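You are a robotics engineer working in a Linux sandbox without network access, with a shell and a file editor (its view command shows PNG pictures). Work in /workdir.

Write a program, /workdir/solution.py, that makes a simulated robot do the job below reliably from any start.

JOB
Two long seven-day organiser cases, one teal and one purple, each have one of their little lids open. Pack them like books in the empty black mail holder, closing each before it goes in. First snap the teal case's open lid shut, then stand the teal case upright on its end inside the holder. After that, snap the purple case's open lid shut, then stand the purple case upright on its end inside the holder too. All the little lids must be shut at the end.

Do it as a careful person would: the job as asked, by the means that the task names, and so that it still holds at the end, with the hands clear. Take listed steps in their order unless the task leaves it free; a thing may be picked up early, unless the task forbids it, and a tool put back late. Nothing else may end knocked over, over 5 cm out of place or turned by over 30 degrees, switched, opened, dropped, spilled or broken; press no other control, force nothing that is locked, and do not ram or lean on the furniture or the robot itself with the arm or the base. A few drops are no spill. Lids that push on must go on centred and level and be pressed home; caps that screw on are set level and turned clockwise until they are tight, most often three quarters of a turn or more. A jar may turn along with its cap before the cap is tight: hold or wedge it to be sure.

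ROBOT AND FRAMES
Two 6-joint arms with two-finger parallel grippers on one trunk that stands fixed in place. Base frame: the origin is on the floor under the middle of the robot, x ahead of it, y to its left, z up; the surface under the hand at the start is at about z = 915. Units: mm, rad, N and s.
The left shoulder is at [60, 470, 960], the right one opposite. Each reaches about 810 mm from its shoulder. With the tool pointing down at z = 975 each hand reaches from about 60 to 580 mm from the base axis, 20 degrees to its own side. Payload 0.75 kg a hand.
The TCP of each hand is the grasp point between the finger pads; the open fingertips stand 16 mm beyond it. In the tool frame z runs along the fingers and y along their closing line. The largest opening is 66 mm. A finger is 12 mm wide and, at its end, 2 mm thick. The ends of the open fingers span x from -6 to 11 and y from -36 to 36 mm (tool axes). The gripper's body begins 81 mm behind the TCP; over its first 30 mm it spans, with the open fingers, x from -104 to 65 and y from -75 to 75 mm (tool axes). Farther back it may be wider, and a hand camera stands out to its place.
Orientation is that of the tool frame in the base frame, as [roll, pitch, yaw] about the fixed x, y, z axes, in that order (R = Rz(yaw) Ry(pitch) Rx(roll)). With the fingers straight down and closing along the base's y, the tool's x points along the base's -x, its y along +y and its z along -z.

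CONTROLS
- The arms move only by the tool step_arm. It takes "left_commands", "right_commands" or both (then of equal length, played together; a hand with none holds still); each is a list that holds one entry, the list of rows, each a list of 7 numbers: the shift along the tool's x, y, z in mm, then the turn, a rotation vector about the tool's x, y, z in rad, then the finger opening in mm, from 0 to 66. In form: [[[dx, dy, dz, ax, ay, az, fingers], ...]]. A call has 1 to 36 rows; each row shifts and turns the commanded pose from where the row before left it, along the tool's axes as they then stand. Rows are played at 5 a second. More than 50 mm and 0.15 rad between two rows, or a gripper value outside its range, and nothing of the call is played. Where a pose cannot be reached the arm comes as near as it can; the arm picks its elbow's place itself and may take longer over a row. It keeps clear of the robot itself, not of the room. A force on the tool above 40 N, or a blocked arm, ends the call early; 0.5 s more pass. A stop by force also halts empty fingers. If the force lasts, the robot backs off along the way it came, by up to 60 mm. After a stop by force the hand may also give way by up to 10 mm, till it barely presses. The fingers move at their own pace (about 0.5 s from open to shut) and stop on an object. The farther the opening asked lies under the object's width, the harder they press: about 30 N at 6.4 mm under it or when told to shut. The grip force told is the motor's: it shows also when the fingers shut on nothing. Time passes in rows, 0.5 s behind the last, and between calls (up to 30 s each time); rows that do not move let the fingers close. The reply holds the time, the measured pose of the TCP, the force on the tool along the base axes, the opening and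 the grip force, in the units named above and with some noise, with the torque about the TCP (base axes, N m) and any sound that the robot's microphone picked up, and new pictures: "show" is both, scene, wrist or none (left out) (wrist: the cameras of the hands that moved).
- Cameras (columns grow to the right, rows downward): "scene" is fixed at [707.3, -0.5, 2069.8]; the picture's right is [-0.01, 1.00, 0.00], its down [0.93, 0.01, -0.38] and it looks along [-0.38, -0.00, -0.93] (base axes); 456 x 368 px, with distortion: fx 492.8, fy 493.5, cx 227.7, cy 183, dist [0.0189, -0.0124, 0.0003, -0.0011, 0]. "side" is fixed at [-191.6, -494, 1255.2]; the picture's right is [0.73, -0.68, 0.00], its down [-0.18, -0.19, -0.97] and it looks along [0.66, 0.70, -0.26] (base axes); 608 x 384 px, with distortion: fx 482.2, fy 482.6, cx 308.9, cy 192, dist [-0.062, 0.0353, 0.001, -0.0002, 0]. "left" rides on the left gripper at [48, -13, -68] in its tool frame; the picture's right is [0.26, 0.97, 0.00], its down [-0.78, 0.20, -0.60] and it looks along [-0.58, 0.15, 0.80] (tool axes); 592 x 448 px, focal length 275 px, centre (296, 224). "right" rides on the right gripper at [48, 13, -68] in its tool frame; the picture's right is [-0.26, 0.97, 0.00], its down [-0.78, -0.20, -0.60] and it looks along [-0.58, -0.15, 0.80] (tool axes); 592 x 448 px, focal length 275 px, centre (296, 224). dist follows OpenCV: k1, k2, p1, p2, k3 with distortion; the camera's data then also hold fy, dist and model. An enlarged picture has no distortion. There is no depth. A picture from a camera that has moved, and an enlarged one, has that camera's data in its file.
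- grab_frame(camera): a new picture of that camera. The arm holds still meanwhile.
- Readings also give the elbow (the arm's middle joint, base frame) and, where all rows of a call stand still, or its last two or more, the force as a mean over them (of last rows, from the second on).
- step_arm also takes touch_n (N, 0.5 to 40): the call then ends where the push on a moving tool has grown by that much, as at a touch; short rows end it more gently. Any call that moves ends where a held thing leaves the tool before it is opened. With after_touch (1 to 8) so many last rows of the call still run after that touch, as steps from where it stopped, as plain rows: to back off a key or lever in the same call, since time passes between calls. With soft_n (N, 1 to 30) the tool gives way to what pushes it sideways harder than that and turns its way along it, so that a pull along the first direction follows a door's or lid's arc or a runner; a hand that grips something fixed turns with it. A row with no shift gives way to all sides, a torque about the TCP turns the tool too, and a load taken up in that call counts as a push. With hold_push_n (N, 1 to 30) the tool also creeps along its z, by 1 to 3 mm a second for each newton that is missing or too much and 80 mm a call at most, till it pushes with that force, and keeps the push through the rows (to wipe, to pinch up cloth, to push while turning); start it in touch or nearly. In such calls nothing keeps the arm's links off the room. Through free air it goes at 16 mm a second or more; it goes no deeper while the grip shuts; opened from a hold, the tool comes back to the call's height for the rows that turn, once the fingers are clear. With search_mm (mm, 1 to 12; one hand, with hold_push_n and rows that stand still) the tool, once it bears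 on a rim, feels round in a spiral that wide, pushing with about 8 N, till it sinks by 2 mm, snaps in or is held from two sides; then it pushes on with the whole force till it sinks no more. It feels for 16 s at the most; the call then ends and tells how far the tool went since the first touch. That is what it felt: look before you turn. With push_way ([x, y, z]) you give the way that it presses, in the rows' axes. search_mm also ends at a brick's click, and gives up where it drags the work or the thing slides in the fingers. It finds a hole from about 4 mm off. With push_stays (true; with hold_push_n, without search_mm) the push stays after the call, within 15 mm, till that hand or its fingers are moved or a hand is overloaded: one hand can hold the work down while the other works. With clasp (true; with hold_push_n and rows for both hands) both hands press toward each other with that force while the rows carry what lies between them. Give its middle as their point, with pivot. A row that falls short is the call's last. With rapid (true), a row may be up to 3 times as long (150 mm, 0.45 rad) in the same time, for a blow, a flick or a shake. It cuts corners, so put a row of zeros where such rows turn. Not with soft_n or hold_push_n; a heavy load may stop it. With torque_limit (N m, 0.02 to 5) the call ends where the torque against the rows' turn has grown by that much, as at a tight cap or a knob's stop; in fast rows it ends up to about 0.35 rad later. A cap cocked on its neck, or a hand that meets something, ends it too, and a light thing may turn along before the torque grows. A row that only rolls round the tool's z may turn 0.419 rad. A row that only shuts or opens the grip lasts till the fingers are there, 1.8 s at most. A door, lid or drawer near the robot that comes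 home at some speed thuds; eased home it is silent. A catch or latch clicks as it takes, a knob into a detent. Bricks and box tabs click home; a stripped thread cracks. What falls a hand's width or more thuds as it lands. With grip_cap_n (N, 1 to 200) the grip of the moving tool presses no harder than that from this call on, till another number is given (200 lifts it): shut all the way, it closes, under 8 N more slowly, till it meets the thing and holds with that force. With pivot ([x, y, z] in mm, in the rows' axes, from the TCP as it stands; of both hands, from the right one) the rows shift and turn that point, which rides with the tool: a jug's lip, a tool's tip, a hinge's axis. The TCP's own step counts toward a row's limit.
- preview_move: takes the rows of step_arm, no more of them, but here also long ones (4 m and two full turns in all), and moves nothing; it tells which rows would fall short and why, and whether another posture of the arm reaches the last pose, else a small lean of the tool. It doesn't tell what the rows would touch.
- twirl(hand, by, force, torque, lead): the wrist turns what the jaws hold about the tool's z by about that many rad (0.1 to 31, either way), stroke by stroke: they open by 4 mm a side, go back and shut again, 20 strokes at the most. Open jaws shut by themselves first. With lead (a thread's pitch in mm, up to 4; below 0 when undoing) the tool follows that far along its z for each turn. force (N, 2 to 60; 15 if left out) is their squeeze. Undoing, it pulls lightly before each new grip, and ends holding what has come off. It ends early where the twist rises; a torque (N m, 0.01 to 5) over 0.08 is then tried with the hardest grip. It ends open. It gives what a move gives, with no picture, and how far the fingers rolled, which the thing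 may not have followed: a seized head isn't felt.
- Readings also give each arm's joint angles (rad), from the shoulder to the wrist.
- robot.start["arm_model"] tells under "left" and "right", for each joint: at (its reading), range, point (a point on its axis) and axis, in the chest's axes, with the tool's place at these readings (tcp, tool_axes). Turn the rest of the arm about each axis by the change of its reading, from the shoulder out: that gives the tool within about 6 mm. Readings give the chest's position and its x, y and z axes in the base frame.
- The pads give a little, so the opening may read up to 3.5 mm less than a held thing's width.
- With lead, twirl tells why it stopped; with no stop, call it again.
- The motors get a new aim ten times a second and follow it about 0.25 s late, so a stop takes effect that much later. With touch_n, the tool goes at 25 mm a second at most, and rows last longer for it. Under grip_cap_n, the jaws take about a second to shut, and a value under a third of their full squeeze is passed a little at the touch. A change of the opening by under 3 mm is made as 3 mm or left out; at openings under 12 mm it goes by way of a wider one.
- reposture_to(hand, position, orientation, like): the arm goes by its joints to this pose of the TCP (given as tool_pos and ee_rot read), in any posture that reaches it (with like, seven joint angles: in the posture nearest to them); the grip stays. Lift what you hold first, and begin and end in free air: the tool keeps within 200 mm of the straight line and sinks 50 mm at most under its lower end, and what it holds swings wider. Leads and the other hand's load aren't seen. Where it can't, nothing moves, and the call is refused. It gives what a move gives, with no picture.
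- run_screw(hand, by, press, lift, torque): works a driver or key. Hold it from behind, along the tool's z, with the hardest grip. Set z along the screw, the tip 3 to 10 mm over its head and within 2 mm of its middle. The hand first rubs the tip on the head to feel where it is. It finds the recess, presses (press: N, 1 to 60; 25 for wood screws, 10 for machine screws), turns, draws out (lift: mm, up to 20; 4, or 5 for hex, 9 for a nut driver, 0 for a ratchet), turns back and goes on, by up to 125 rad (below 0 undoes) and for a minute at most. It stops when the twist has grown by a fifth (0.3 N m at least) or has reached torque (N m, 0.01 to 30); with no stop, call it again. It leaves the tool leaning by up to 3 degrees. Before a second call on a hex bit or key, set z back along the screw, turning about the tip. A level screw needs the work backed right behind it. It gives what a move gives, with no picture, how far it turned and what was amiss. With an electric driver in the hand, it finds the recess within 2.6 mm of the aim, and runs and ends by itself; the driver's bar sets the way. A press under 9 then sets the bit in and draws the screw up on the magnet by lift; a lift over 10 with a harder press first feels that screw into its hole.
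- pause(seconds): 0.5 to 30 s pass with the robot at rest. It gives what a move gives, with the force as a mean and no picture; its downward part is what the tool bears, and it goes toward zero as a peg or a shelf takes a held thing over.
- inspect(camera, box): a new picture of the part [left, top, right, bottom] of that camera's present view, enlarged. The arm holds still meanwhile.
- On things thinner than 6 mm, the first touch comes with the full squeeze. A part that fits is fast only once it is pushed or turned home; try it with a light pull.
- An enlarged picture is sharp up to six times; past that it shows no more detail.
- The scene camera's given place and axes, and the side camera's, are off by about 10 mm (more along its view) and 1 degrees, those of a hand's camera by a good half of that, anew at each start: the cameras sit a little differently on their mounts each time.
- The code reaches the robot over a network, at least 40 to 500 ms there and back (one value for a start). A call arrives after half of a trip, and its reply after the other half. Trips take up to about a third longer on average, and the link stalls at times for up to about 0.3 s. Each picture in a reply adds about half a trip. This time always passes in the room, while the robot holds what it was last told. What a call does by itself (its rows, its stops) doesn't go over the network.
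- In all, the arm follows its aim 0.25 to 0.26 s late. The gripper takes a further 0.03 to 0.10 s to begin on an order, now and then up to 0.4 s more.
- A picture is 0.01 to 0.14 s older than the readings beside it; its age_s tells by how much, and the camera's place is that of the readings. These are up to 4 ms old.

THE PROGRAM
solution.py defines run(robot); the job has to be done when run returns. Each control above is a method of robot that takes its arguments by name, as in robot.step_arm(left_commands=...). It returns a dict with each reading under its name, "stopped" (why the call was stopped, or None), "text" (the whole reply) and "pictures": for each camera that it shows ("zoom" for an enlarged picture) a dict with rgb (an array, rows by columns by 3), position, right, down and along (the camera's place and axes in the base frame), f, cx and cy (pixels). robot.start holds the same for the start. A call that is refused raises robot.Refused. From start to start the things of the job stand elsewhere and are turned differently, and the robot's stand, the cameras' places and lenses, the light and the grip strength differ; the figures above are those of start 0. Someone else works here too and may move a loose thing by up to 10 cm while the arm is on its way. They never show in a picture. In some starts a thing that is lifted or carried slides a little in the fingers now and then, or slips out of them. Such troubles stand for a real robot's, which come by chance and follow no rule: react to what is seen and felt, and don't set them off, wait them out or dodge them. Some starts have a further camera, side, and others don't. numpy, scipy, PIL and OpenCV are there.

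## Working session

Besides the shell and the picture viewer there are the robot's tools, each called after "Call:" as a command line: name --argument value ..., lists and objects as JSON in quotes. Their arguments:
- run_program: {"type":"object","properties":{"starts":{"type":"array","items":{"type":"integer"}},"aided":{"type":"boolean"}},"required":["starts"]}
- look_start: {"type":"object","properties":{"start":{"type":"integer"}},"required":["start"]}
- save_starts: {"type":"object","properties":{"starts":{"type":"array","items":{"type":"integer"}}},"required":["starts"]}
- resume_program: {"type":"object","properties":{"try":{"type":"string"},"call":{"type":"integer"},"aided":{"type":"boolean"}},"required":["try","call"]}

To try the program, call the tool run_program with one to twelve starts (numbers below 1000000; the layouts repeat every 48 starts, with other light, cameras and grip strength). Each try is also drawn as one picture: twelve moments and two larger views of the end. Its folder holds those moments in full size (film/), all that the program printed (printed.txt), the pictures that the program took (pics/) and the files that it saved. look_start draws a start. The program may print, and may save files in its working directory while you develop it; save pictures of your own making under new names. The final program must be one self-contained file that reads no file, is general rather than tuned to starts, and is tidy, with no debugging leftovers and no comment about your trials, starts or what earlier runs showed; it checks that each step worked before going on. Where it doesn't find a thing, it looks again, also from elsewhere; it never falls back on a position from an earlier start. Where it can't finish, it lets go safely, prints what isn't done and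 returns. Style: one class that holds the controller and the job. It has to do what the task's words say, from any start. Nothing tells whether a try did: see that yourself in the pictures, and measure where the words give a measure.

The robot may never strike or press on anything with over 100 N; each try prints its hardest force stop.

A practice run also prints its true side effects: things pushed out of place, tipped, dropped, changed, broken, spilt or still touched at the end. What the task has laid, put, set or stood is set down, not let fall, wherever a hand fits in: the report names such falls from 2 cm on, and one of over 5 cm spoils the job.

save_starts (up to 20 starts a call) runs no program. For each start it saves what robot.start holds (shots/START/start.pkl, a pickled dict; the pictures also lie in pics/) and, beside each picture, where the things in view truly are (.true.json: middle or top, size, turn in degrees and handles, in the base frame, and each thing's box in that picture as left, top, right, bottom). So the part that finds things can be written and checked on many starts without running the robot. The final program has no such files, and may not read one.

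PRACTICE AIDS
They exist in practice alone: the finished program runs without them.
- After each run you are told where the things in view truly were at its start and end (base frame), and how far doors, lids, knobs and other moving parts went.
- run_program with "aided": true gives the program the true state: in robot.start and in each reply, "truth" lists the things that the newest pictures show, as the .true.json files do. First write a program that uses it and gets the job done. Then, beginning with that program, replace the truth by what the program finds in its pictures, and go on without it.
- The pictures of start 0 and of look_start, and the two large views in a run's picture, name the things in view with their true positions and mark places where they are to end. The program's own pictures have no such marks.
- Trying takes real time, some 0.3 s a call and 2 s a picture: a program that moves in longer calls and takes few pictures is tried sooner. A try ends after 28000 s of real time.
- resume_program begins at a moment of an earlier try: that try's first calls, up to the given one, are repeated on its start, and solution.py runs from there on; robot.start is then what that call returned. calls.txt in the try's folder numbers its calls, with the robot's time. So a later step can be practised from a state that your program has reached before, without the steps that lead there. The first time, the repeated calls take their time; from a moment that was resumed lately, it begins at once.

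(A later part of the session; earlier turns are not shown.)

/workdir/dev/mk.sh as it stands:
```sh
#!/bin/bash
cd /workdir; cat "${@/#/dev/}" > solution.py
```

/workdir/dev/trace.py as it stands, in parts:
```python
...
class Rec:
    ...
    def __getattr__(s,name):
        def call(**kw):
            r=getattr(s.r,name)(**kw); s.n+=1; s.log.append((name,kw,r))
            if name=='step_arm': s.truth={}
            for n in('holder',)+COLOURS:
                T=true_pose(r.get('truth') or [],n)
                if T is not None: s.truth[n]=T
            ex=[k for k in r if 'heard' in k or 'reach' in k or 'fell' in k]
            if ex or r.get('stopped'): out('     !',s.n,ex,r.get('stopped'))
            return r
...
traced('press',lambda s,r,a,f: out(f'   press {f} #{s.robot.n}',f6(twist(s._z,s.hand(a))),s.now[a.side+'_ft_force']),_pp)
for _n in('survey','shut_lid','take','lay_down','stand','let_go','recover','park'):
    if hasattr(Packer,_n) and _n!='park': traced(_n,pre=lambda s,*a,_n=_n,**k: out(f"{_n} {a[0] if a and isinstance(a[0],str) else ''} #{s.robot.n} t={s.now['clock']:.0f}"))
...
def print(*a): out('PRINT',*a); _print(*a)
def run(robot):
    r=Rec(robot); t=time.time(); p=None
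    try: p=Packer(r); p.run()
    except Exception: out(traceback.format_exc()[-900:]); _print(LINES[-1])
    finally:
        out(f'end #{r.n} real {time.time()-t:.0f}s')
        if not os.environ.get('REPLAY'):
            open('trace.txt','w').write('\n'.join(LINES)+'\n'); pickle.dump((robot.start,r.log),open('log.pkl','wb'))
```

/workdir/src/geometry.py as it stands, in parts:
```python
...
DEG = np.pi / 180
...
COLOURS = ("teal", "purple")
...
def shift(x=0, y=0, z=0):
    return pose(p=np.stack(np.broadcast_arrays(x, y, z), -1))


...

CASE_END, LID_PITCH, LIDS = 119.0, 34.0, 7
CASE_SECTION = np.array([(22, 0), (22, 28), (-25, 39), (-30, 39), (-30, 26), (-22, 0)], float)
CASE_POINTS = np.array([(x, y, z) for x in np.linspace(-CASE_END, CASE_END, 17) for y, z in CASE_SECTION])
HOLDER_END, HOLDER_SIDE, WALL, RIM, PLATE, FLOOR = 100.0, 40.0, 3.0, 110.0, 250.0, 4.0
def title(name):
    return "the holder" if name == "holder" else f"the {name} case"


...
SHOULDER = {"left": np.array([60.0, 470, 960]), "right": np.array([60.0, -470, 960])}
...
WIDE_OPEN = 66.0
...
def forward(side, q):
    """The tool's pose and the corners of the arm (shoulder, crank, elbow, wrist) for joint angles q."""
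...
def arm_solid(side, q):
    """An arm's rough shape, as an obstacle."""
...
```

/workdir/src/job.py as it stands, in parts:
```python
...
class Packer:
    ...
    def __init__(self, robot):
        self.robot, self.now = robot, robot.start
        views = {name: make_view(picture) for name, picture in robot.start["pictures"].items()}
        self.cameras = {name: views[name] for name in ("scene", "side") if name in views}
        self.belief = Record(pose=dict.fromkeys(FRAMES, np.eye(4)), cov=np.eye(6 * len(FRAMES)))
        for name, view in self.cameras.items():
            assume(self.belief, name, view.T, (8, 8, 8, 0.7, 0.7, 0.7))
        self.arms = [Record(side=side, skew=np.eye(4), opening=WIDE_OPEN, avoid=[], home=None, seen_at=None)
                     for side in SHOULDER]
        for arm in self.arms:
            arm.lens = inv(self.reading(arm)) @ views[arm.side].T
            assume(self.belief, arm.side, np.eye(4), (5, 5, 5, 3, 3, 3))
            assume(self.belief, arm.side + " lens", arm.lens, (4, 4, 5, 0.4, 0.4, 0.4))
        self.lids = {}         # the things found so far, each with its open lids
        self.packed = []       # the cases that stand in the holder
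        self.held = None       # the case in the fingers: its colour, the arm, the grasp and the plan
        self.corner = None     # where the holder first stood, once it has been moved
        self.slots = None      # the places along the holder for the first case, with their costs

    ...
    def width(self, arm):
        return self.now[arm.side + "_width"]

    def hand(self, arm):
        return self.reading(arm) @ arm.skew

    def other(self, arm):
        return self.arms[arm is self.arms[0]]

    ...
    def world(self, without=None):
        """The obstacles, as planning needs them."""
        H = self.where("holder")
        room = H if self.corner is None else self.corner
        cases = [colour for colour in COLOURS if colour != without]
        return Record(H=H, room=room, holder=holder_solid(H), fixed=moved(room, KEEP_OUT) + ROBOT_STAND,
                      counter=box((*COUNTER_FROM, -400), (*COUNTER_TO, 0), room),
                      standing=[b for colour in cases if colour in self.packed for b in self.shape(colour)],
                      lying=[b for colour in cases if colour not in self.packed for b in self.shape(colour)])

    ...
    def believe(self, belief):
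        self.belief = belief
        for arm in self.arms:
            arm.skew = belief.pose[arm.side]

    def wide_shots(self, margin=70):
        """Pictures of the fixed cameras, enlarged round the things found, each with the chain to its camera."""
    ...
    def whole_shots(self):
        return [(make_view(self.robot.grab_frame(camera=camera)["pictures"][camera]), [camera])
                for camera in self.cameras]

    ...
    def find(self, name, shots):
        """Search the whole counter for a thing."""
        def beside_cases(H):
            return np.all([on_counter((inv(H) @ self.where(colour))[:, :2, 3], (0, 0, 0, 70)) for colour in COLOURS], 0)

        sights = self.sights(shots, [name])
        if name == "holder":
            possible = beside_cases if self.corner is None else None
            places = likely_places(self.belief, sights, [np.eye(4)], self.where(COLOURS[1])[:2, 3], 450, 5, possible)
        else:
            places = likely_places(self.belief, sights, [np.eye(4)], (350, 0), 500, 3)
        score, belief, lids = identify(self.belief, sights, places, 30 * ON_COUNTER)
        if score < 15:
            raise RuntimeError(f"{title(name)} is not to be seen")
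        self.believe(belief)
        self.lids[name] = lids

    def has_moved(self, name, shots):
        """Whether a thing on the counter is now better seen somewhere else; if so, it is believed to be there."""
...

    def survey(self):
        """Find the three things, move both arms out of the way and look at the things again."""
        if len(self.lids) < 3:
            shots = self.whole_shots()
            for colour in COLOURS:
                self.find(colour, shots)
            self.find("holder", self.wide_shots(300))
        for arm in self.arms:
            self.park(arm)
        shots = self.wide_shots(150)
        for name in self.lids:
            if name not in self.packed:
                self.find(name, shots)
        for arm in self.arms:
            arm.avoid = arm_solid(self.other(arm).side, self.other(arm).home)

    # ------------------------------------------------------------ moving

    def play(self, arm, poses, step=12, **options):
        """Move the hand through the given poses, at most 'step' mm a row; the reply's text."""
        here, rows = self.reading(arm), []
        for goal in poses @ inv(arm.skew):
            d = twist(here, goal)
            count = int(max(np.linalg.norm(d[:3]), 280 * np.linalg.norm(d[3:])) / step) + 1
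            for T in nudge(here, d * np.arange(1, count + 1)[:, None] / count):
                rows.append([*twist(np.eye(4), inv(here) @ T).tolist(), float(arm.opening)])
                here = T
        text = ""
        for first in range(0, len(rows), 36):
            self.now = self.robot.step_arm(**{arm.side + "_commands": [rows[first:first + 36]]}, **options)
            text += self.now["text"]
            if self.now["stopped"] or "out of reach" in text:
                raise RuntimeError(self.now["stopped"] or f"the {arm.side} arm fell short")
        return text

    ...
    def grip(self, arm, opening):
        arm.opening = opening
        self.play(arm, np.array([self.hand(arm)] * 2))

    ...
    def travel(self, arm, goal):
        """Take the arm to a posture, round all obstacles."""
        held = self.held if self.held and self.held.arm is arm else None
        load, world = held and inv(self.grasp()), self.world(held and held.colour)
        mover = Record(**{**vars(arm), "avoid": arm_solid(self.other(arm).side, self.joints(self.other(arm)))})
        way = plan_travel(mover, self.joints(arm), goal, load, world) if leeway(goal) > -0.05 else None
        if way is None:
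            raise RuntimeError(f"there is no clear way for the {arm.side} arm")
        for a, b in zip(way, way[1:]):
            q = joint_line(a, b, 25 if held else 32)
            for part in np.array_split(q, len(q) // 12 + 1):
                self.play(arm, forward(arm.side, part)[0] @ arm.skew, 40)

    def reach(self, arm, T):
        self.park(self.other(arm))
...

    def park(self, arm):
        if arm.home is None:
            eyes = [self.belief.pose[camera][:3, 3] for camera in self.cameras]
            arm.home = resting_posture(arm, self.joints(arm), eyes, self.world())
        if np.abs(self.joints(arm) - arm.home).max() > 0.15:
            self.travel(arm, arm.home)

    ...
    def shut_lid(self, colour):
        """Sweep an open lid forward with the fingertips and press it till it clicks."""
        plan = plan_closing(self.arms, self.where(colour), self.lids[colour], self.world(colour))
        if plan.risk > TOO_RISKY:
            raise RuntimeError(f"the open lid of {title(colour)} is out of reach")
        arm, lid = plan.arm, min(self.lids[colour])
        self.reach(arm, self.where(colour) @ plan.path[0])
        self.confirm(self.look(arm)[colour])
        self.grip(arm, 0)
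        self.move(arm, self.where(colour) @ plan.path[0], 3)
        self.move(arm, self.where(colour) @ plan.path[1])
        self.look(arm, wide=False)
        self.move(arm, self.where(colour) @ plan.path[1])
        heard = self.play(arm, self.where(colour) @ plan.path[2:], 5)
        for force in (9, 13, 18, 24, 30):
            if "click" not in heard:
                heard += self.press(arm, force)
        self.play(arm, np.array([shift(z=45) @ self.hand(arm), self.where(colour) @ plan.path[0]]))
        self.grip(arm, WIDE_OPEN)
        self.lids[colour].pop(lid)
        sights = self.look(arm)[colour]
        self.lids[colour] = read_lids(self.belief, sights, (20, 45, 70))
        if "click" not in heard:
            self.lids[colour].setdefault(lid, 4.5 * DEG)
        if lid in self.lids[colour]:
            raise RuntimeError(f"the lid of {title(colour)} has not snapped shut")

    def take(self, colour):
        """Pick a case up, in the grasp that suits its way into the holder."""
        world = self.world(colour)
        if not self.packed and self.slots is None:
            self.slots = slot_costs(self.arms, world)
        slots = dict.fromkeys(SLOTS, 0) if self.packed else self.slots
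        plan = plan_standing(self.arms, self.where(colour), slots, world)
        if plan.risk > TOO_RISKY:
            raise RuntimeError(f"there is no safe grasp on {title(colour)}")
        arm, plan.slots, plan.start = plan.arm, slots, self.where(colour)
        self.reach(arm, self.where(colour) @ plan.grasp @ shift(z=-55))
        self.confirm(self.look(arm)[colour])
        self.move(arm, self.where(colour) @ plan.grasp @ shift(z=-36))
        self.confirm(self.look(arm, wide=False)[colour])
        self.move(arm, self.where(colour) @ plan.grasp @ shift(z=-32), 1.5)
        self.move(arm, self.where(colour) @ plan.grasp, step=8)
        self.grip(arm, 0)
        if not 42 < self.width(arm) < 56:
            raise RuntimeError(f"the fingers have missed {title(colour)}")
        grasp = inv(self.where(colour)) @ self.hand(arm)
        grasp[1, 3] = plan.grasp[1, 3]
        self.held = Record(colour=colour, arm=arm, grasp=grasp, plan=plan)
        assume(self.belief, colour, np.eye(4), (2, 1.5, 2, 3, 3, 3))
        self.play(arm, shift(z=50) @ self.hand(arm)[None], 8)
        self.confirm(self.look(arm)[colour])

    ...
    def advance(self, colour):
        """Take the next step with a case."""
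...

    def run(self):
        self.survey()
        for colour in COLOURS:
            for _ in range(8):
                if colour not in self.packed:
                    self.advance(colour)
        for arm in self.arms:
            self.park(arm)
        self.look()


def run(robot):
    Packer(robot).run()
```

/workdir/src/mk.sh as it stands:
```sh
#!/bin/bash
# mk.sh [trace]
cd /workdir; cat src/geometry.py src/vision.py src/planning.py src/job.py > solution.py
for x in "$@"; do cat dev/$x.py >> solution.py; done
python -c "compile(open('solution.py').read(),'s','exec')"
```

View /workdir/runs/009_start22/film.png

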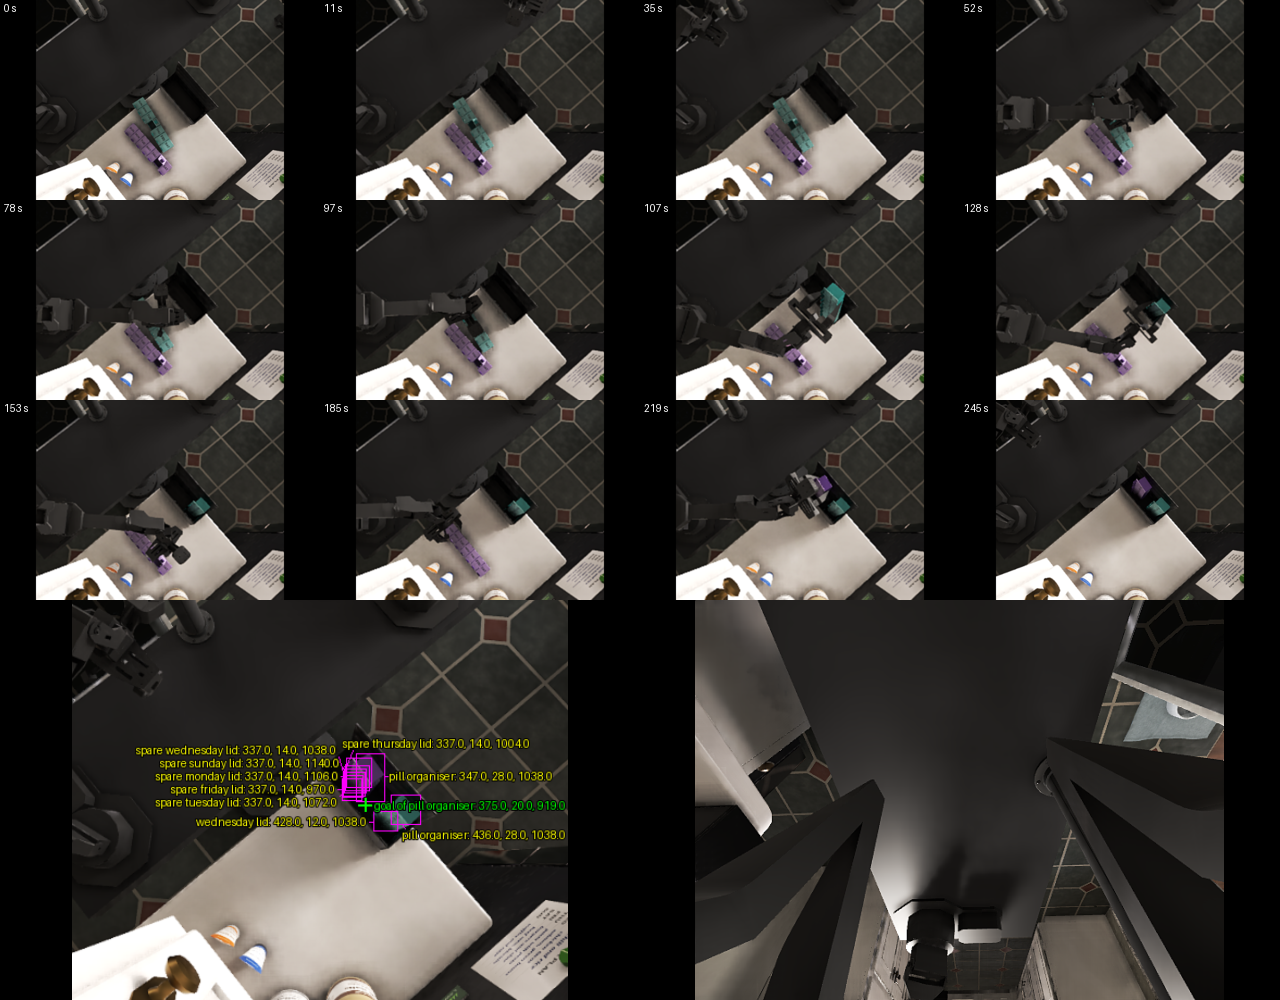

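```bash
cd /workdir; python - <<'E'
s=open('src/job.py').read()
s=s.replace("avoid=[], home=None, seen_at=None)\n                     for side in SHOULDER]","avoid=[], home=None, seen_at=None,\n                            trail=[]) for side in SHOULDER]")
s=s.replace("cases = [colour for colour in COLOURS if colour != without]","cases = [colour for colour in COLOURS if colour != without and colour in self.lids]")
s=s.replace('''        self.believe(belief)
        self.lids[name] = lids
''','''        self.believe(belief)
        self.lids[name] = {**dict.fromkeys(self.lids.get(name, ()), AJAR), **lids}
''')
a=s.index('    def survey'); b=s.index('    # ------------------------------------------------------------ moving')
s=s[:a]+'''    def survey(self):
        """Move both arms out of the way and find the things that are not yet packed."""
        if "holder" not in self.lids:
            shots = self.whole_shots()
            for colour in COLOURS:
                self.find(colour, shots)
            self.find("holder", self.wide_shots(300))
        for arm in self.arms:
            self.park(arm)
        for arm in self.arms:
            arm.avoid = arm_solid(self.other(arm).side, self.other(arm).home)
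        shots = self.wide_shots(150) if len(self.lids) == 3 else self.whole_shots()
        self.has_moved("holder", shots)
        for colour in COLOURS:
            if colour not in self.packed:
                self.find(colour, shots)
        if not self.packed and self.corner is None:
            self.find("holder", shots)

'''+s[b:]
s=s.replace('''        text = ""
        for first in range(0, len(rows), 36):''','''        arm.trail.append(self.hand(arm))
        text = ""
        for first in range(0, len(rows), 36):''')
s=s.replace('''            if self.now["stopped"] or "out of reach" in text:''','''            if self.held and self.width(self.held.arm) < 20:
                colour, self.held = self.held.colour, None
                del self.lids[colour]
                raise RuntimeError(f"{title(colour)} has slipped out of the fingers")
            if self.now["stopped"] or "out of reach" in text:''')
s=s.replace('''                self.play(arm, forward(arm.side, part)[0] @ arm.skew, 40)
''','''                self.play(arm, forward(arm.side, part)[0] @ arm.skew, 40)
                arm.trail.clear()
''')
s=s.replace('''    def park(self, arm):''','''    def back_off(self, arm):
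        """Take the hand back the way it came since it was last in free air."""
        if not self.held and self.width(arm) > 20:
            self.grip(arm, WIDE_OPEN)
        trail, arm.trail = arm.trail, []
        if trail:
            self.play(arm, np.array(trail[::-1]), 8)
        if not self.held:
            self.grip(arm, WIDE_OPEN)
        arm.trail.clear()

    def park(self, arm):''')
s=s.replace('''        self.grip(arm, WIDE_OPEN)
        self.lids[colour].pop(lid)''','''        self.grip(arm, WIDE_OPEN)
        arm.trail.clear()
        self.lids[colour].pop(lid)''')
s=s.replace("setdefault(lid, 4.5 * DEG)","setdefault(lid, AJAR)")
s=s.replace('''        self.play(arm, shift(z=50) @ self.hand(arm)[None], 8)
''','''        arm.trail = [shift(z=50) @ self.hand(arm)]
        self.play(arm, np.array(arm.trail), 8)
        arm.trail.clear()
''')
s=s.replace('''        self.grip(arm, WIDE_OPEN)
        self.play(arm, self.hand(arm) @ shift(z=-50)[None], 6)
''','''        arm.trail = [self.hand(arm) @ shift(z=-50)]
        self.grip(arm, WIDE_OPEN)
        self.play(arm, arm.trail[0][None], 6)
        arm.trail.clear()
''')
a=s.index('    def run(self)'); b=s.index('def run(robot)')
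s=s[:a]+'''    def run(self):
        setbacks, unsure = 0, True
        for _ in range(40):
            try:
                if unsure:
                    for arm in self.arms:
                        if arm.trail:
                            self.back_off(arm)
                    if not self.held:
                        self.survey()
                    unsure = False
                left = [colour for colour in COLOURS if colour not in self.packed]
                if not left:
                    break
                self.advance(left[0])
            except (RuntimeError, self.robot.Refused) as trouble:
                print("setback:", trouble)
                setbacks, unsure = setbacks + 1, True
                if setbacks > 3:
                    break
        for arm in self.arms:
            self.park(arm)


'''+s[b:]
open('src/job.py','w').write(s)
s=open('src/geometry.py').read()
s=s.replace("CASE_END, LID_PITCH, LIDS = 119.0, 34.0, 7\n","CASE_END, LID_PITCH, LIDS = 119.0, 34.0, 7\nAJAR = 4.5 * DEG     # a lid that rests on its catch\n")
open('src/geometry.py','w').write(s)
s=open('dev/trace.py').read()
s=s.replace("r=getattr(s.r,name)(**kw); s.n+=1;","t0=time.time(); r=getattr(s.r,name)(**kw); k=name+':'+kw.get('camera',''); c=s.times.setdefault(k,[0,0]); c[0]+=1; c[1]+=time.time()-t0; s.n+=1;")
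s=s.replace("s.n=0\n","s.n=0; s.times={}\n")
s=s.replace("real {time.time()-t:.0f}s')","real {time.time()-t:.0f}s',{k:(n,round(x/n,1)) for k,(n,x) in r.times.items()})")
s=s.replace("'recover','park'","'back_off','park'")
open('dev/trace.py','w').write(s)
E
src/mk.sh trace
```

```text
(no output)
```

Call:
run_program --starts '[16,12,7]' --aided true

```text
start 16: the program ran to its end; ended at 397 s after 189 calls; force stops 0; side effects: none; picture: runs/010_start16/film.png
truly, at the start (base frame, mm): wednesday lid middle [317.0, 204.0, 971.0], turned to 70.0 degrees (shut 0.0, open 110.0); pill organiser middle [312.0, 216.0, 928.0], turned -156.0 degrees; mail holder top [216.0, 315.0, 919.0], turned 45.0 degrees; spare friday lid middle [371.0, 99.0, 971.0], turned to 70.0 degrees (shut 0.0, open 110.0); pill organiser middle [410.0, 156.0, 928.0], turned -135.0 degrees; mail holder middle [216.0, 315.0, 1040.0], turned 45.0 degrees; monday lid middle [371.0, 251.0, 943.0], turned to -0.0 degrees (shut 0.0, open 110.0); tuesday lid middle [340.0, 237.0, 943.0], turned to -0.0 degrees (shut 0.0, open 110.0); sunday lid middle [402.0, 265.0, 943.0], turned to -0.0 degrees (shut 0.0, open 110.0); thursday lid middle [277.0, 209.0, 943.0], turned to -0.0 degrees (shut 0.0, open 110.0); friday lid middle [246.0, 195.0, 943.0], turned to -0.0 degrees (shut 0.0, open 110.0); saturday lid middle [215.0, 181.0, 943.0], turned to -0.0 degrees (shut 0.0, open 110.0); spare monday lid middle [452.0, 209.0, 943.0], turned to -0.0 degrees (shut 0.0, open 110.0); spare sunday lid middle [476.0, 233.0, 943.0], turned to -0.0 degrees (shut 0.0, open 110.0); spare tuesday lid middle [428.0, 185.0, 943.0], turned to -0.0 degrees (shut 0.0, open 110.0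); supper plan note middle [456.0, 612.0, 1100.0], turned -45.0 degrees
truly, at the end (base frame, mm): wednesday lid middle [411.0, 446.0, 943.0], turned to -0.0 degrees (shut 0.0, open 110.0); pill organiser middle [418.0, 450.0, 928.0], turned -60.0 degrees; mail holder top [216.0, 315.0, 919.0], turned 45.0 degrees; spare friday lid middle [371.0, 99.0, 971.0], turned to 70.0 degrees (shut 0.0, open 110.0); pill organiser middle [410.0, 156.0, 928.0], turned -135.0 degrees; mail holder middle [216.0, 315.0, 1040.0], turned 45.0 degrees
truly, parts that move: wednesday lid turns from 0 (shut) to 110 (open) degrees: 70 at the start, -0 to 70 on the way, -0 at the end; spare friday lid turns from 0 (shut) to 110 (open) degrees: 70 at the start, 70 to 70 on the way, 70 at the end; monday lid turns from 0 (shut) to 110 (open) degrees: -0 at the start, -0 to -0 on the way, -0 at the end; tuesday lid turns from 0 (shut) to 110 (open) degrees: -0 at the start, -0 to -0 on the way, -0 at the end; sunday lid turns from 0 (shut) to 110 (open) degrees: -0 at the start, -0 to -0 on the way, -0 at the end; thursday lid turns from 0 (shut) to 110 (open) degrees: -0 at the start, -0 to -0 on the way, -0 at the end; friday lid turns from 0 (shut) to 110 (open) degrees: -0 at the start, -0 to -0 on the way, -0 at the end; saturday lid turns from 0 (shut) to 110 (open) degrees: -0 at the start, -0 to -0 on the way, -0 at the end
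setback: the teal case is not seen where it should be
setback: the teal case is not seen where it should be
setback: the teal case is not seen where it should be
setback: the teal case is not seen where it should be

start 12: the program ran to its end; ended at 264 s after 123 calls; force stops 0; side effects: none; picture: runs/010_start12/film.png
truly, at the start (base frame, mm): wednesday lid middle [352.0, 237.0, 971.0], turned to 70.0 degrees (shut 0.0, open 110.0); pill organiser middle [359.0, 226.0, 928.0], turned 35.0 degrees; mail holder top [216.0, 244.0, 919.0], turned 45.0 degrees; spare friday lid middle [446.0, 182.0, 971.0], turned to 70.0 degrees (shut 0.0, open 110.0); pill organiser middle [414.0, 120.0, 928.0], turned 52.0 degrees; supper plan note middle [456.0, 541.0, 1100.0], turned -45.0 degrees; leaf magnet middle [453.0, 538.0, 1213.0], turned -45.0 degrees; saturday lid middle [447.0, 278.0, 943.0], turned to -0.0 degrees (shut 0.0, open 110.0); friday lid middle [419.0, 259.0, 943.0], turned to -0.0 degrees (shut 0.0, open 110.0); mail holder middle [216.0, 244.0, 1040.0], turned 45.0 degrees; thursday lid middle [392.0, 239.0, 943.0], turned to -0.0 degrees (shut 0.0, open 110.0); pizza magnet middle [592.0, 401.0, 1105.0], turned -45.0 degrees; tuesday lid middle [336.0, 200.0, 943.0], turned to -0.0 degrees (shut 0.0, open 110.0); lawn magnet middle [589.0, 405.0, 1025.0], turned -45.0 degrees; plumber magnet middle [596.0, 398.0, 1185.0], turned -45.0 degrees; monday lid middle [308.0, 180.0, 943.0], turned to -0.0 degrees (shut 0.0, open 110.0)
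truly, at the end (base frame, mm): wednesday lid middle [418.0, 368.0, 943.0], turned to -0.0 degrees (shut 0.0, open 110.0); pill organiser middle [411.0, 364.0, 928.0], turned 119.0 degrees; mail holder top [216.0, 244.0, 919.0], turned 45.0 degrees; spare friday lid middle [446.0, 182.0, 971.0], turned to 70.0 degrees (shut 0.0, open 110.0); pill organiser middle [414.0, 120.0, 928.0], turned 52.0 degrees; mail holder middle [216.0, 244.0, 1040.0], turned 45.0 degrees; spare sunday lid middle [358.0, 35.0, 943.0], turned to -0.0 degrees (shut 0.0, open 110.0)
truly, parts that move: wednesday lid turns from 0 (shut) to 110 (open) degrees: 70 at the start, -0 to 70 on the way, -0 at the end; spare friday lid turns from 0 (shut) to 110 (open) degrees: 70 at the start, 70 to 70 on the way, 70 at the end; saturday lid turns from 0 (shut) to 110 (open) degrees: -0 at the start, -0 to -0 on the way, -0 at the end; friday lid turns from 0 (shut) to 110 (open) degrees: -0 at the start, -0 to -0 on the way, -0 at the end; thursday lid turns from 0 (shut) to 110 (open) degrees: -0 at the start, -0 to -0 on the way, -0 at the end; tuesday lid turns from 0 (shut) to 110 (open) degrees: -0 at the start, -0 to -0 on the way, -0 at the end; monday lid turns from 0 (shut) to 110 (open) degrees: -0 at the start, -0 to -0 on the way, -0 at the end; sunday lid turns from 0 (shut) to 110 (open) degrees: -0 at the start, -0 to -0 on the way, -0 at the end
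setback: the teal case is not seen where it should be
setback: there is no clear way for the left arm
setback: there is no clear way for the left arm
setback: there is no clear way for the left arm

start 7: the program ran to its end; ended at 195 s after 118 calls; force stops 0; side effects: week box is still touched; week box sun is still touched; picture: runs/010_start7/film.png
truly, at the start (base frame, mm): wednesday lid middle [512.0, -22.0, 971.0], turned to 70.0 degrees (shut 0.0, open 110.0); pill organiser middle [514.0, -34.0, 928.0], turned 8.0 degrees; mail holder top [475.0, 120.0, 919.0], turned 0.0 degrees; spare friday lid middle [569.0, -107.0, 971.0], turned to 70.0 degrees (shut 0.0, open 110.0); pill organiser middle [501.0, -118.0, 928.0], turned -1.0 degrees; spare sunday lid middle [399.0, -124.0, 943.0], turned to -0.0 degrees (shut 0.0, open 110.0); spare monday lid middle [433.0, -125.0, 943.0], turned to -0.0 degrees (shut 0.0, open 110.0); sunday lid middle [414.0, -56.0, 943.0], turned to -0.0 degrees (shut 0.0, open 110.0); mail holder middle [475.0, 120.0, 1040.0], turned 0.0 degrees; spare tuesday lid middle [467.0, -125.0, 943.0], turned to -0.0 degrees (shut 0.0, open 110.0); monday lid middle [448.0, -52.0, 943.0], turned to -0.0 degrees (shut 0.0, open 110.0); sun lotion tube middle [505.0, -265.0, 965.0], turned -155.0 degrees; spare wednesday lid middle [501.0, -126.0, 943.0], turned to -0.0 degrees (shut 0.0, open 110.0); tuesday lid middle [481.0, -47.0, 943.0], turned to -0.0 degrees (shut 0.0, open 110.0); spare thursday lid middle [535.0, -127.0, 943.0], turned to -0.0 degrees (shut 0.0, open 110.0); hand cream tube middle [570.0, -245.0, 982.0], turned -165.0 degrees
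truly, at the end (base frame, mm): wednesday lid middle [27.0, -244.0, 1122.0], turned to -0.0 degrees (shut 0.0, open 110.0); pill organiser middle [32.0, -240.0, 1106.0], turned -77.0 degrees; mail holder top [475.0, 120.0, 919.0], turned 0.0 degrees; spare friday lid middle [569.0, -107.0, 971.0], turned to 70.0 degrees (shut 0.0, open 110.0); pill organiser middle [501.0, -118.0, 928.0], turned -1.0 degrees; sunday lid middle [3.0, -146.0, 1138.0], turned to 0.0 degrees (shut 0.0, open 110.0); monday lid middle [11.0, -179.0, 1133.0], turned to -0.0 degrees (shut 0.0, open 110.0); tuesday lid middle [19.0, -211.0, 1127.0], turned to -0.0 degrees (shut 0.0, open 110.0); thursday lid middle [34.0, -277.0, 1116.0], turned to -0.0 degrees (shut 0.0, open 110.0); friday lid middle [42.0, -309.0, 1111.0], turned to -0.0 degrees (shut 0.0, open 110.0); saturday lid middle [50.0, -342.0, 1105.0], turned to -0.0 degrees (shut 0.0, open 110.0); spare sunday lid middle [399.0, -124.0, 943.0], turned to -0.0 degrees (shut 0.0, open 110.0)
truly, parts that move: wednesday lid turns from 0 (shut) to 110 (open) degrees: 70 at the start, -0 to 70 on the way, -0 at the end; spare friday lid turns from 0 (shut) to 110 (open) degrees: 70 at the start, 70 to 70 on the way, 70 at the end; spare sunday lid turns from 0 (shut) to 110 (open) degrees: -0 at the start, -0 to -0 on the way, -0 at the end; spare monday lid turns from 0 (shut) to 110 (open) degrees: -0 at the start, -0 to -0 on the way, -0 at the end; sunday lid turns from 0 (shut) to 110 (open) degrees: -0 at the start, -0 to -0 on the way, 0 at the end; spare tuesday lid turns from 0 (shut) to 110 (open) degrees: -0 at the start, -0 to -0 on the way, -0 at the end; monday lid turns from 0 (shut) to 110 (open) degrees: -0 at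 the start, -0 to -0 on the way, -0 at the end; spare wednesday lid turns from 0 (shut) to 110 (open) degrees: -0 at the start, -0 to -0 on the way, -0 at the end
setback: the right hand is held up
setback: there is no clear way for the right arm
setback: there is no clear way for the right arm
setback: there is no clear way for the right arm
```

```bash
cd /workdir; for d in runs/01[012]*; do echo == $d; grep -v "^   look" $d/trace.txt | cut -c1-220; done
```

```text
== runs/010_start12
survey  #0 t=0
  found teal #2 (365 229 915|-0.1 0.0 35.9) {3: 70}  et(5 2 -0|0.5 0.4 0.8)
  found purple #2 (421 119 915|-0.1 -0.0 52.4) {5: 70}  et(6 -0 -0|0.5 0.4 0.9) ep(6 0 -1|0.6 0.7 0.0)
  found holder #4 (223 245 915|-0.1 -0.0 44.9) {}  et(7 2 -0|0.5 0.4 0.9) ep(7 1 -1|0.6 0.7 0.0) eh(7 1 0|-0.1 -0.0 -0.1)
  found teal #14 (367 228 915|0.0 -0.1 35.1) {3: 70}  et(8 2 -0|0.7 0.5 -0.0) ep(7 1 -1|0.2 0.4 0.4) eh(7 2 0|-0.1 -0.0 -0.1)
  found purple #14 (422 122 915|0.0 -0.0 52.3) {5: 70}  et(7 2 -0|0.7 0.5 0.0) ep(7 2 -0|0.3 0.3 0.2) eh(7 1 0|-0.1 -0.0 -0.0)
  found holder #14 (223 246 915|-0.2 -0.0 45.1) {}  et(7 2 -0|0.7 0.5 0.1) ep(7 2 -0|0.3 0.3 0.3) eh(7 2 0|-0.2 -0.1 0.1)
shut_lid teal #14 t=28
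  plan_closing 0s left risk 1.3 z[-0.7 -0.2 -0.7] x[-0.  -1.   0.3]
  lens left (-0 4 4|-0.1 0.1 0.0)
   press 9 #38 (3 -3 -5|-0.9 -0.6 0.1) [1.3, 2.9, 13.9]
   press 13 #39 (0 -0 -0|-0.3 -0.1 0.1) [1.7, 2.5, 16.6]
   press 18 #40 (0 -1 -0|-0.5 -0.2 -0.0) [2.1, 4.2, 22.9]
     ! 41 ['heard'] None
   press 24 #41 (1 -1 -2|-0.7 -0.4 0.2) [3.7, 4.3, 30.8]
take teal #46 t=87
  plan_standing 4s left risk 6.3 from (85,-118,-9) grasp [65.1 -4.  24.9] z[-0.3  0.  -1. ] x[ 1.   0.  -0.3] goal (220,-50,75)
lay_down  #69 t=130
let_go  #87 t=151
   press 2 #88 (4 0 -1|-0.1 -1.2 -0.2) [1.5, -1.0, 6.5]
take teal #93 t=160
  plan_standing 3s left risk 5.2 from (224,-53,73) grasp [102.4  -4.   28.9] z[-1.   0.   0.1] x[-0.1  0.  -1. ] slot [-66.   12.5] facing 90 tilt 30
PRINT setback: the teal case is not seen where it should be
back_off  #106 t=185
survey  #109 t=192
  found teal #119 (411 367 915|-0.1 0.0 118.0) {}  et(0 3 0|-0.3 0.4 -0.4) ep(0 2 -1|0.3 0.4 0.3) eh(-1 1 -0|-0.2 0.1 0.2)
  found purple #119 (415 122 915|-0.1 0.1 52.3) {5: 70}  et(1 3 0|-0.3 0.4 -0.4) ep(1 3 -1|0.2 0.4 0.3) eh(-1 1 -0|-0.2 0.1 0.2)
  found holder #119 (216 246 915|-0.1 0.0 45.1) {}  et(1 3 0|-0.3 0.4 -0.4) ep(1 3 -1|0.2 0.4 0.3) eh(0 2 -0|-0.1 0.0 0.1)
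take teal #119 t=222
  plan_standing 3s left risk 3.7 from (223,-53,73) grasp [102.  -4.  29.] z[-1.  0. -0.] x[ 0.  0. -1.] slot [-39.   19.5] facing 90 tilt 15
PRINT setback: there is no clear way for the left arm
survey  #119 t=222
  found teal #121 (411 367 915|-0.0 0.0 118.1) {}  et(1 3 0|-0.3 0.4 -0.4) ep(1 3 -1|0.2 0.4 0.3) eh(0 2 -0|-0.1 0.0 0.1)
  found purple #121 (415 122 915|-0.0 0.0 52.3) {5: 70}  et(1 3 0|-0.3 0.4 -0.4) ep(1 3 -1|0.2 0.4 0.3) eh(0 2 -0|-0.1 0.0 0.1)
  found holder #121 (218 247 915|0.0 0.1 46.5) {}  et(1 3 0|-0.3 0.4 -0.4) ep(1 3 -1|0.2 0.4 0.3) eh(2 3 -0|-0.0 0.1 1.5)
take teal #121 t=222
  plan_standing 3s left risk 4.1 from (220,-57,72) grasp [102.  -4.  29.] z[-1.  0. -0.] x[ 0.  0. -1.] slot [-39.   19.5] facing 90 tilt 15
PRINT setback: there is no clear way for the left arm
survey  #121 t=222
  found teal #123 (412 368 915|-0.0 0.0 118.3) {}  et(1 3 -0|-0.3 0.4 -0.2) ep(1 3 -1|0.2 0.4 0.3) eh(2 4 -0|-0.0 0.1 1.5)
  found purple #123 (415 123 915|-0.0 0.0 52.3) {5: 70}  et(1 3 -0|-0.3 0.4 -0.2) ep(1 3 -1|0.3 0.4 0.3) eh(2 4 -0|-0.0 0.1 1.5)
  found holder #123 (216 246 915|-0.1 0.1 45.0) {}  et(1 3 -0|-0.3 0.4 -0.2) ep(1 3 -1|0.3 0.4 0.3) eh(-0 2 -0|-0.1 0.0 -0.0)
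take teal #123 t=222
  plan_standing 3s left risk 3.7 from (224,-52,73) grasp [102.  -4.  29.] z[-1.  0. -0.] x[ 0.  0. -1.] slot [-39.   19.5] facing 90 tilt 15
PRINT setback: there is no clear way for the left arm
end #123 real 1234s {'grab_frame:scene': (1, 1.7), 'grab_frame:side': (1, 2.1), 'inspect:scene': (14, 15.1), 'inspect:side': (14, 2.0), 'step_arm:': (79, 10.0), 'grab_frame:left': (14, 5.2)}
== runs/010_start16
survey  #0 t=0
  found teal #2 (308 211 915|0.0 0.0 -156.5) {3: 70}  et(-4 -4 -0|-0.5 -0.2 -0.6)
  found purple #2 (406 153 915|0.1 -0.0 -135.8) {5: 70}  et(-4 -1 -0|-0.5 -0.2 -0.4) ep(-4 -2 -0|-0.3 -0.4 -0.8)
  found holder #4 (215 316 915|0.0 0.1 45.1) {}  et(-1 2 -0|-0.5 -0.2 -0.3) ep(-1 1 -0|-0.3 -0.4 -0.7) eh(-1 1 -0|-0.0 0.1 0.1)
  found teal #13 (311 217 915|-0.0 0.0 -156.3) {3: 70}  et(-1 2 -0|-0.5 -0.2 -0.4) ep(-1 1 -1|-0.3 -0.2 -0.7) eh(-1 1 -0|-0.0 0.1 0.1)
  found purple #13 (409 156 915|0.1 -0.0 -135.5) {5: 70}  et(-2 2 -0|-0.5 -0.2 -0.4) ep(-1 1 -0|-0.4 -0.1 -0.6) eh(-1 1 0|-0.0 0.2 0.2)
  found holder #13 (216 316 915|-0.0 0.1 45.3) {}  et(-1 2 -0|-0.5 -0.2 -0.4) ep(-0 1 -0|-0.3 -0.1 -0.6) eh(-0 1 0|-0.0 0.1 0.3)
shut_lid teal #13 t=27
  plan_closing 0s left risk 0.2 z[ 0.  0. -1.] x[ 0.9 -0.5  0. ]
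  lens left (2 -3 -6|0.2 0.2 -0.4)
   move #32 miss (-0 0 -4|0.4 0.6 -0.2)
   press 9 #34 (-0 -0 -4|-0.9 -1.1 0.0) [5.0, -4.7, 15.8]
   press 13 #35 (1 -1 -0|-0.4 -0.4 -0.0) [4.0, -3.8, 18.6]
     ! 36 ['heard'] None
   press 18 #36 (-0 0 -2|-0.3 -0.4 0.1) [4.2, -1.5, 23.8]
take teal #41 t=77
  plan_standing 5s left risk 7.4 from (-3,-139,159) grasp [-37.  -4.  24.] z[ 0.  0. -1.] x[1. 0. 0.] goal (240,-50,-105)
lay_down  #59 t=112
let_go  #71 t=128
   press 2 #72 (-1 0 -6|0.0 0.0 0.0) [1.8, 0.3, 5.5]
take teal #77 t=138
  plan_standing 3s left risk 5.5 from (240,-49,-105) grasp [-102.8   -4.    28.8] z[1.  0.  0.3] x[ 0.3  0.  -1. ] slot [62.  12.5] facing 90 tilt 0
PRINT setback: the teal case is not seen where it should be
back_off  #92 t=172
survey  #95 t=177
  found teal #106 (420 450 915|0.1 0.0 -60.1) {}  et(2 -0 -0|0.4 -0.6 0.3) ep(1 -2 -1|-0.5 -0.3 -0.5) eh(-0 -1 0|-0.1 0.2 0.1)
  found purple #106 (411 154 915|0.1 -0.1 -135.5) {5: 70}  et(2 -0 -0|0.4 -0.6 0.3) ep(1 -1 -1|-0.4 -0.1 -0.5) eh(-0 -1 0|-0.1 0.2 0.1)
  found holder #106 (216 314 915|0.0 0.2 45.1) {}  et(2 -0 -0|0.4 -0.6 0.3) ep(1 -1 -1|-0.4 -0.1 -0.5) eh(0 -1 0|-0.1 0.1 0.1)
take teal #106 t=200
  plan_standing 3s left risk 3.6 from (240,-48,-105) grasp [-102.4   -4.    28.9] z[1.  0.  0.1] x[ 0.1  0.  -1. ] slot [62.  12.5] facing 90 tilt 0
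PRINT setback: the teal case is not seen where it should be
back_off  #121 t=239
survey  #124 t=245
  found teal #134 (420 450 915|0.1 0.0 -60.1) {}  et(2 -0 -0|0.4 -0.6 0.3) ep(1 -1 -1|-0.4 -0.2 -0.5) eh(-0 -1 0|-0.1 0.1 0.1)
  found purple #134 (411 154 915|0.1 -0.1 -135.4) {5: 70}  et(2 -0 -0|0.4 -0.6 0.3) ep(1 -1 -1|-0.4 -0.1 -0.5) eh(-0 -1 0|-0.1 0.1 0.1)
  found holder #134 (216 314 915|-0.0 0.2 45.1) {}  et(2 -0 -0|0.4 -0.6 0.3) ep(1 -1 -1|-0.4 -0.1 -0.5) eh(0 -1 0|-0.1 0.1 0.1)
take teal #134 t=266
  plan_standing 3s left risk 3.5 from (240,-48,-105) grasp [-102.4   -4.    28.9] z[1.  0.  0.1] x[ 0.1  0.  -1. ] slot [62.  12.5] facing 90 tilt 0
PRINT setback: the teal case is not seen where it should be
back_off  #150 t=308
survey  #153 t=314
  found teal #164 (420 450 915|0.1 0.0 -60.1) {}  et(2 -0 -0|0.4 -0.6 0.3) ep(0 -1 -1|-0.4 -0.2 -0.5) eh(-0 -1 0|-0.1 0.1 0.1)
  found purple #164 (411 154 915|0.1 -0.1 -135.4) {5: 70}  et(2 -0 -0|0.4 -0.6 0.3) ep(0 -1 -1|-0.4 -0.1 -0.5) eh(-0 -1 0|-0.1 0.1 0.1)
  found holder #164 (216 314 915|0.0 0.1 45.1) {}  et(2 -0 -0|0.4 -0.6 0.3) ep(1 -1 -1|-0.4 -0.1 -0.5) eh(0 -1 0|-0.1 0.1 0.1)
take teal #164 t=337
  plan_standing 2s left risk 3.5 from (240,-48,-105) grasp [-102.4   -4.    28.9] z[1.  0.  0.1] x[ 0.1  0.  -1. ] slot [62.  12.5] facing 90 tilt 0
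PRINT setback: the teal case is not seen where it should be
end #189 real 1902s {'grab_frame:scene': (1, 1.7), 'grab_frame:side': (1, 1.9), 'inspect:scene': (16, 3.1), 'inspect:side': (16, 2.4), 'step_arm:': (136, 11.8), 'grab_frame:left': (19, 5.1)}
== runs/010_start7
survey  #0 t=0
  found teal #2 (506 -37 915|-0.1 0.1 7.9) {3: 70}  et(-8 -2 -0|0.8 0.2 -0.1)
  found purple #2 (494 -120 915|0.0 0.0 -1.1) {5: 70}  et(-6 -2 -0|0.8 0.2 -0.0) ep(-6 -2 -0|0.5 0.1 0.3)
  found holder #4 (473 119 915|0.1 0.0 -0.0) {}  et(-3 -2 -0|0.8 0.2 0.0) ep(-3 -3 -0|0.5 0.1 0.3) eh(-2 -1 -0|0.1 0.0 -0.0)
  found teal #10 (512 -37 915|-0.0 0.0 8.0) {3: 70}  et(-2 -2 -0|0.9 0.2 0.0) ep(-3 -2 -0|0.7 0.1 0.3) eh(-2 -1 -0|0.1 0.0 -0.0)
  found purple #10 (497 -121 915|0.0 0.1 -1.0) {5: 70}  et(-4 -3 -0|0.9 0.2 0.1) ep(-4 -3 -0|0.7 0.1 0.3) eh(-4 -2 -0|0.1 0.0 0.1)
  found holder #10 (472 118 915|0.1 0.0 0.1) {}  et(-3 -3 -0|0.9 0.2 0.0) ep(-3 -3 -0|0.7 0.1 0.3) eh(-3 -2 -0|0.1 0.0 0.1)
shut_lid teal #10 t=17
  plan_closing 0s right risk 1.0 z[ 0.7  0.  -0.7] x[-0.6  0.5 -0.6]
  lens right (-4 -4 3|0.0 -0.3 -0.3)
PRINT setback: the right hand is held up
back_off  #26 t=46
survey  #28 t=52
  found teal #33 (514 -35 915|-0.0 0.0 8.0) {3: 70}  et(-0 -0 -0|0.9 0.2 -0.0) ep(-0 -0 -0|0.7 0.1 0.1) eh(0 1 -0|0.1 0.0 -0.0)
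  found purple #33 (500 -119 915|0.0 0.1 -1.1) {5: 70}  et(-0 -0 -0|0.9 0.1 -0.0) ep(-0 -0 -0|0.7 0.1 0.2) eh(0 1 -0|0.1 0.0 -0.0)
  found holder #33 (475 121 915|0.1 0.0 0.1) {}  et(0 -1 -0|0.9 0.1 -0.0) ep(-0 -1 -0|0.7 0.1 0.2) eh(0 1 -0|0.1 0.0 0.1)
shut_lid teal #33 t=58
  plan_closing 0s right risk 1.0 z[ 0.7  0.  -0.7] x[-0.6  0.5 -0.6]
   press 9 #51 (3 2 -2|1.9 -1.9 0.1) [6.8, 10.2, 10.2]
     ! 52 ['heard'] None
   press 13 #52 (1 1 -2|1.1 -0.9 -0.1) [-0.4, -0.6, 14.8]
take teal #57 t=97
  plan_standing 2s right risk 4.5 from (45,-158,8) grasp [ 2.6 -4.  26. ] z[ 0.5  0.  -0.9] x[-0.9  0.  -0.5] goal (-40,-140,15)
lay_down  #74 t=125
let_go  #85 t=140
   press 2 #86 (1 1 -12|-0.2 -0.1 0.1) [0.8, 1.7, 6.2]
take teal #91 t=150
  plan_standing 2s right risk 2.2 from (-40,-143,15) grasp [-105.   -4.   24.] z[ 0.  0. -1.] x[1. 0. 0.] slot [35.4 13.2] facing 70 tilt 15
stand  #113 t=181
PRINT setback: there is no clear way for the right arm
stand  #113 t=181
PRINT setback: there is no clear way for the right arm
stand  #113 t=181
PRINT setback: there is no clear way for the right arm
end #118 real 839s {'grab_frame:scene': (1, 1.3), 'grab_frame:side': (1, 1.1), 'inspect:scene': (13, 2.6), 'inspect:side': (13, 1.2), 'step_arm:': (75, 8.0), 'grab_frame:right': (15, 7.4)}
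```

```bash
cd /workdir
sed -n '/lay_down/,/back_off/p' runs/010_start16/trace.txt | head -16 | cut -c1-230; sed -n '/lay_down/,/back_off/p' runs/010_start12/trace.txt | head -14| cut -c1-230; ls runs/010_start16/pics | grep left.png | tr '\n' ' '; ls runs/010_start12/pics | grep left.png | tr '\n' ' '; sed -n '10,14p' runs/010_start7/trace.txt | cut -c1-230
```

```text
lay_down  #59 t=112
   look #66 s2.8 t:175/198,143/175,203/231 p:240/288,299/339,0/0 h:195/240,201/255,8/10 skew(1 -2 -4|0.8 -0.8 0.3) slip(1 2 -0|-0.0 -0.4 -0.5) w48.9 et(2 -0 1|1.0 -1.4 0.0) ep(1 -1 -0|-0.3 -0.5 -0.4) eh(-0 -0 0|0.0 0.1 0.1)
   look #71 s0.7 t:167/197,146/172,200/230 p:236/288,297/338,0/0 h:176/240,212/255,0/0 skew(1 -3 -4|0.7 -0.8 0.3) slip(1 2 0|-0.2 -0.5 -0.5) w48.9 et(2 -0 1|1.1 -1.4 -0.0) ep(1 -1 -0|-0.3 -0.5 -0.4) eh(-0 -0 0|0.0 0.1 0.1)
let_go  #71 t=128
   press 2 #72 (-1 0 -6|0.0 0.0 0.0) [1.8, 0.3, 5.5]
   look #77 s1.3 t:167/211,178/218,184/198 p:248/287,300/338,0/0 h:183/240,201/255,9/9 skew(0 -3 -3|0.3 -0.6 0.4) et(2 0 -1|0.3 -0.5 -0.1) ep(1 -1 -0|-0.4 -0.5 -0.5) eh(-0 -0 0|-0.1 0.2 0.1)
take teal #77 t=138
  plan_standing 3s left risk 5.5 from (240,-49,-105) grasp [-102.8   -4.    28.8] z[1.  0.  0.3] x[ 0.3  0.  -1. ] slot [62.  12.5] facing 90 tilt 0
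   look #88 s1.1 t:290/334,213/252,35/147 p:245/287,297/338,0/0 h:184/240,207/255,17/17 skew(3 -3 -4|0.6 0.7 -0.6) et(2 -0 -1|0.3 -0.5 -0.0) ep(1 -2 -1|-0.5 -0.3 -0.5) eh(0 -1 0|-0.1 0.2 0.1)
   look #92 s0.5 t:37/144 p:0/0 h:15/15 skew(3 -2 -3|0.6 0.9 -0.8) et(2 -0 -1|0.3 -0.5 0.1) ep(1 -2 -1|-0.5 -0.3 -0.5) eh(-0 -1 0|-0.1 0.2 0.1)
PRINT setback: the teal case is not seen where it should be
back_off  #92 t=172
lay_down  #69 t=130
   look #76 s1.9 t:105/182,207/265,217/270 p:282/313,176/233,57/66 h:91/147,136/164,0/0 skew(-1 2 -4|0.1 -2.8 -5.8) slip(0 1 -0|0.1 -0.1 0.5) w49.9 et(1 3 1|0.2 0.0 0.0) ep(1 3 -0|0.5 0.3 -0.1) eh(0 2 0|-0.1 0.0 0.1)
   look #82 s1.0 t:86/183,190/233,212/270 p:282/313,170/233,81/99 h:91/147,141/164,0/0 skew(-0 2 -3|0.4 -2.5 -6.2) slip(0 1 -0|0.1 0.1 0.6) w49.9 et(1 3 1|0.0 0.4 0.0) ep(1 3 -0|0.5 0.3 -0.1) eh(0 2 0|-0.1 0.0 0.1)
   look #87 s2.5 t:95/183,191/227,202/271 p:281/313,170/233,77/96 h:91/147,139/164,0/0 skew(0 3 -3|0.4 -2.6 -6.1) slip(-0 2 -1|-0.4 -0.1 0.6) w49.9 et(1 4 1|-0.1 0.6 -0.1) ep(1 3 -0|0.5 0.3 -0.1) eh(0 2 0|-0.1 0.0 0.1)
let_go  #87 t=151
   press 2 #88 (4 0 -1|-0.1 -1.2 -0.2) [1.5, -1.0, 6.5]
   look #93 s2.0 t:173/212,231/274,219/240 p:278/313,171/233,132/161 h:86/146,142/164,0/0 skew(-0 2 -2|0.7 -3.0 -5.9) et(0 3 -0|-0.4 0.5 0.1) ep(-0 3 -1|0.7 0.7 0.0) eh(-1 2 -0|-0.2 0.1 0.2)
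take teal #93 t=160
  plan_standing 3s left risk 5.2 from (224,-53,73) grasp [102.4  -4.   28.9] z[-1.   0.   0.1] x[-0.1  0.  -1. ] slot [-66.   12.5] facing 90 tilt 30
   look #102 s2.9 t:192/251,230/272,10/98 p:284/313,169/233,0/60 h:89/145,138/164,11/11 skew(6 10 -2|-3.6 -1.4 -4.3) et(-0 4 -0|-0.4 0.5 0.1) ep(-1 4 -1|0.6 0.7 0.0) eh(-1 2 -0|-0.2 0.1 0.2)
   look #106 s4.2 t:10/57 p:1/76 h:11/12 skew(-4 12 -3|-2.9 6.5 -0.5) et(1 2 -0|-0.4 0.5 -0.0) ep(-0 3 -1|0.6 0.7 -0.0) eh(-1 1 -0|-0.2 0.1 0.2)
PRINT setback: the teal case is not seen where it should be
back_off  #106 t=185
000_left.png 025_left.png 027_left.png 030_left.png 037_left.png 052_left.png 060_left.png 065_left.png 075_left.png 083_left.png 089_left.png 096_left.png 110_left.png 114_left.png 145_left.png 148_left.png 177_left.png 181_left.png 210_left.png 214_left.png 000_left.png 030_left.png 032_left.png 035_left.png 044_left.png 058_left.png 071_left.png 076_left.png 087_left.png 095_left.png 102_left.png 107_left.png 114_left.png 125_left.png 130_left.png   lens right (-4 -4 3|0.0 -0.3 -0.3)
   look #21 s1.9 t:137/180,170/184,196/208 p:193/211,242/272,34/34 h:95/143,100/105,45/50 skew(-2 -1 -5|1.3 -0.1 -3.1) et(-0 -0 -0|0.7 0.1 -0.0) ep(-0 -1 -0|0.6 0.1 0.2) eh(0 1 -0|0.1 0.0 -0.0)
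PRINT setback: the right hand is held up
back_off  #26 t=46
survey  #28 t=52
```

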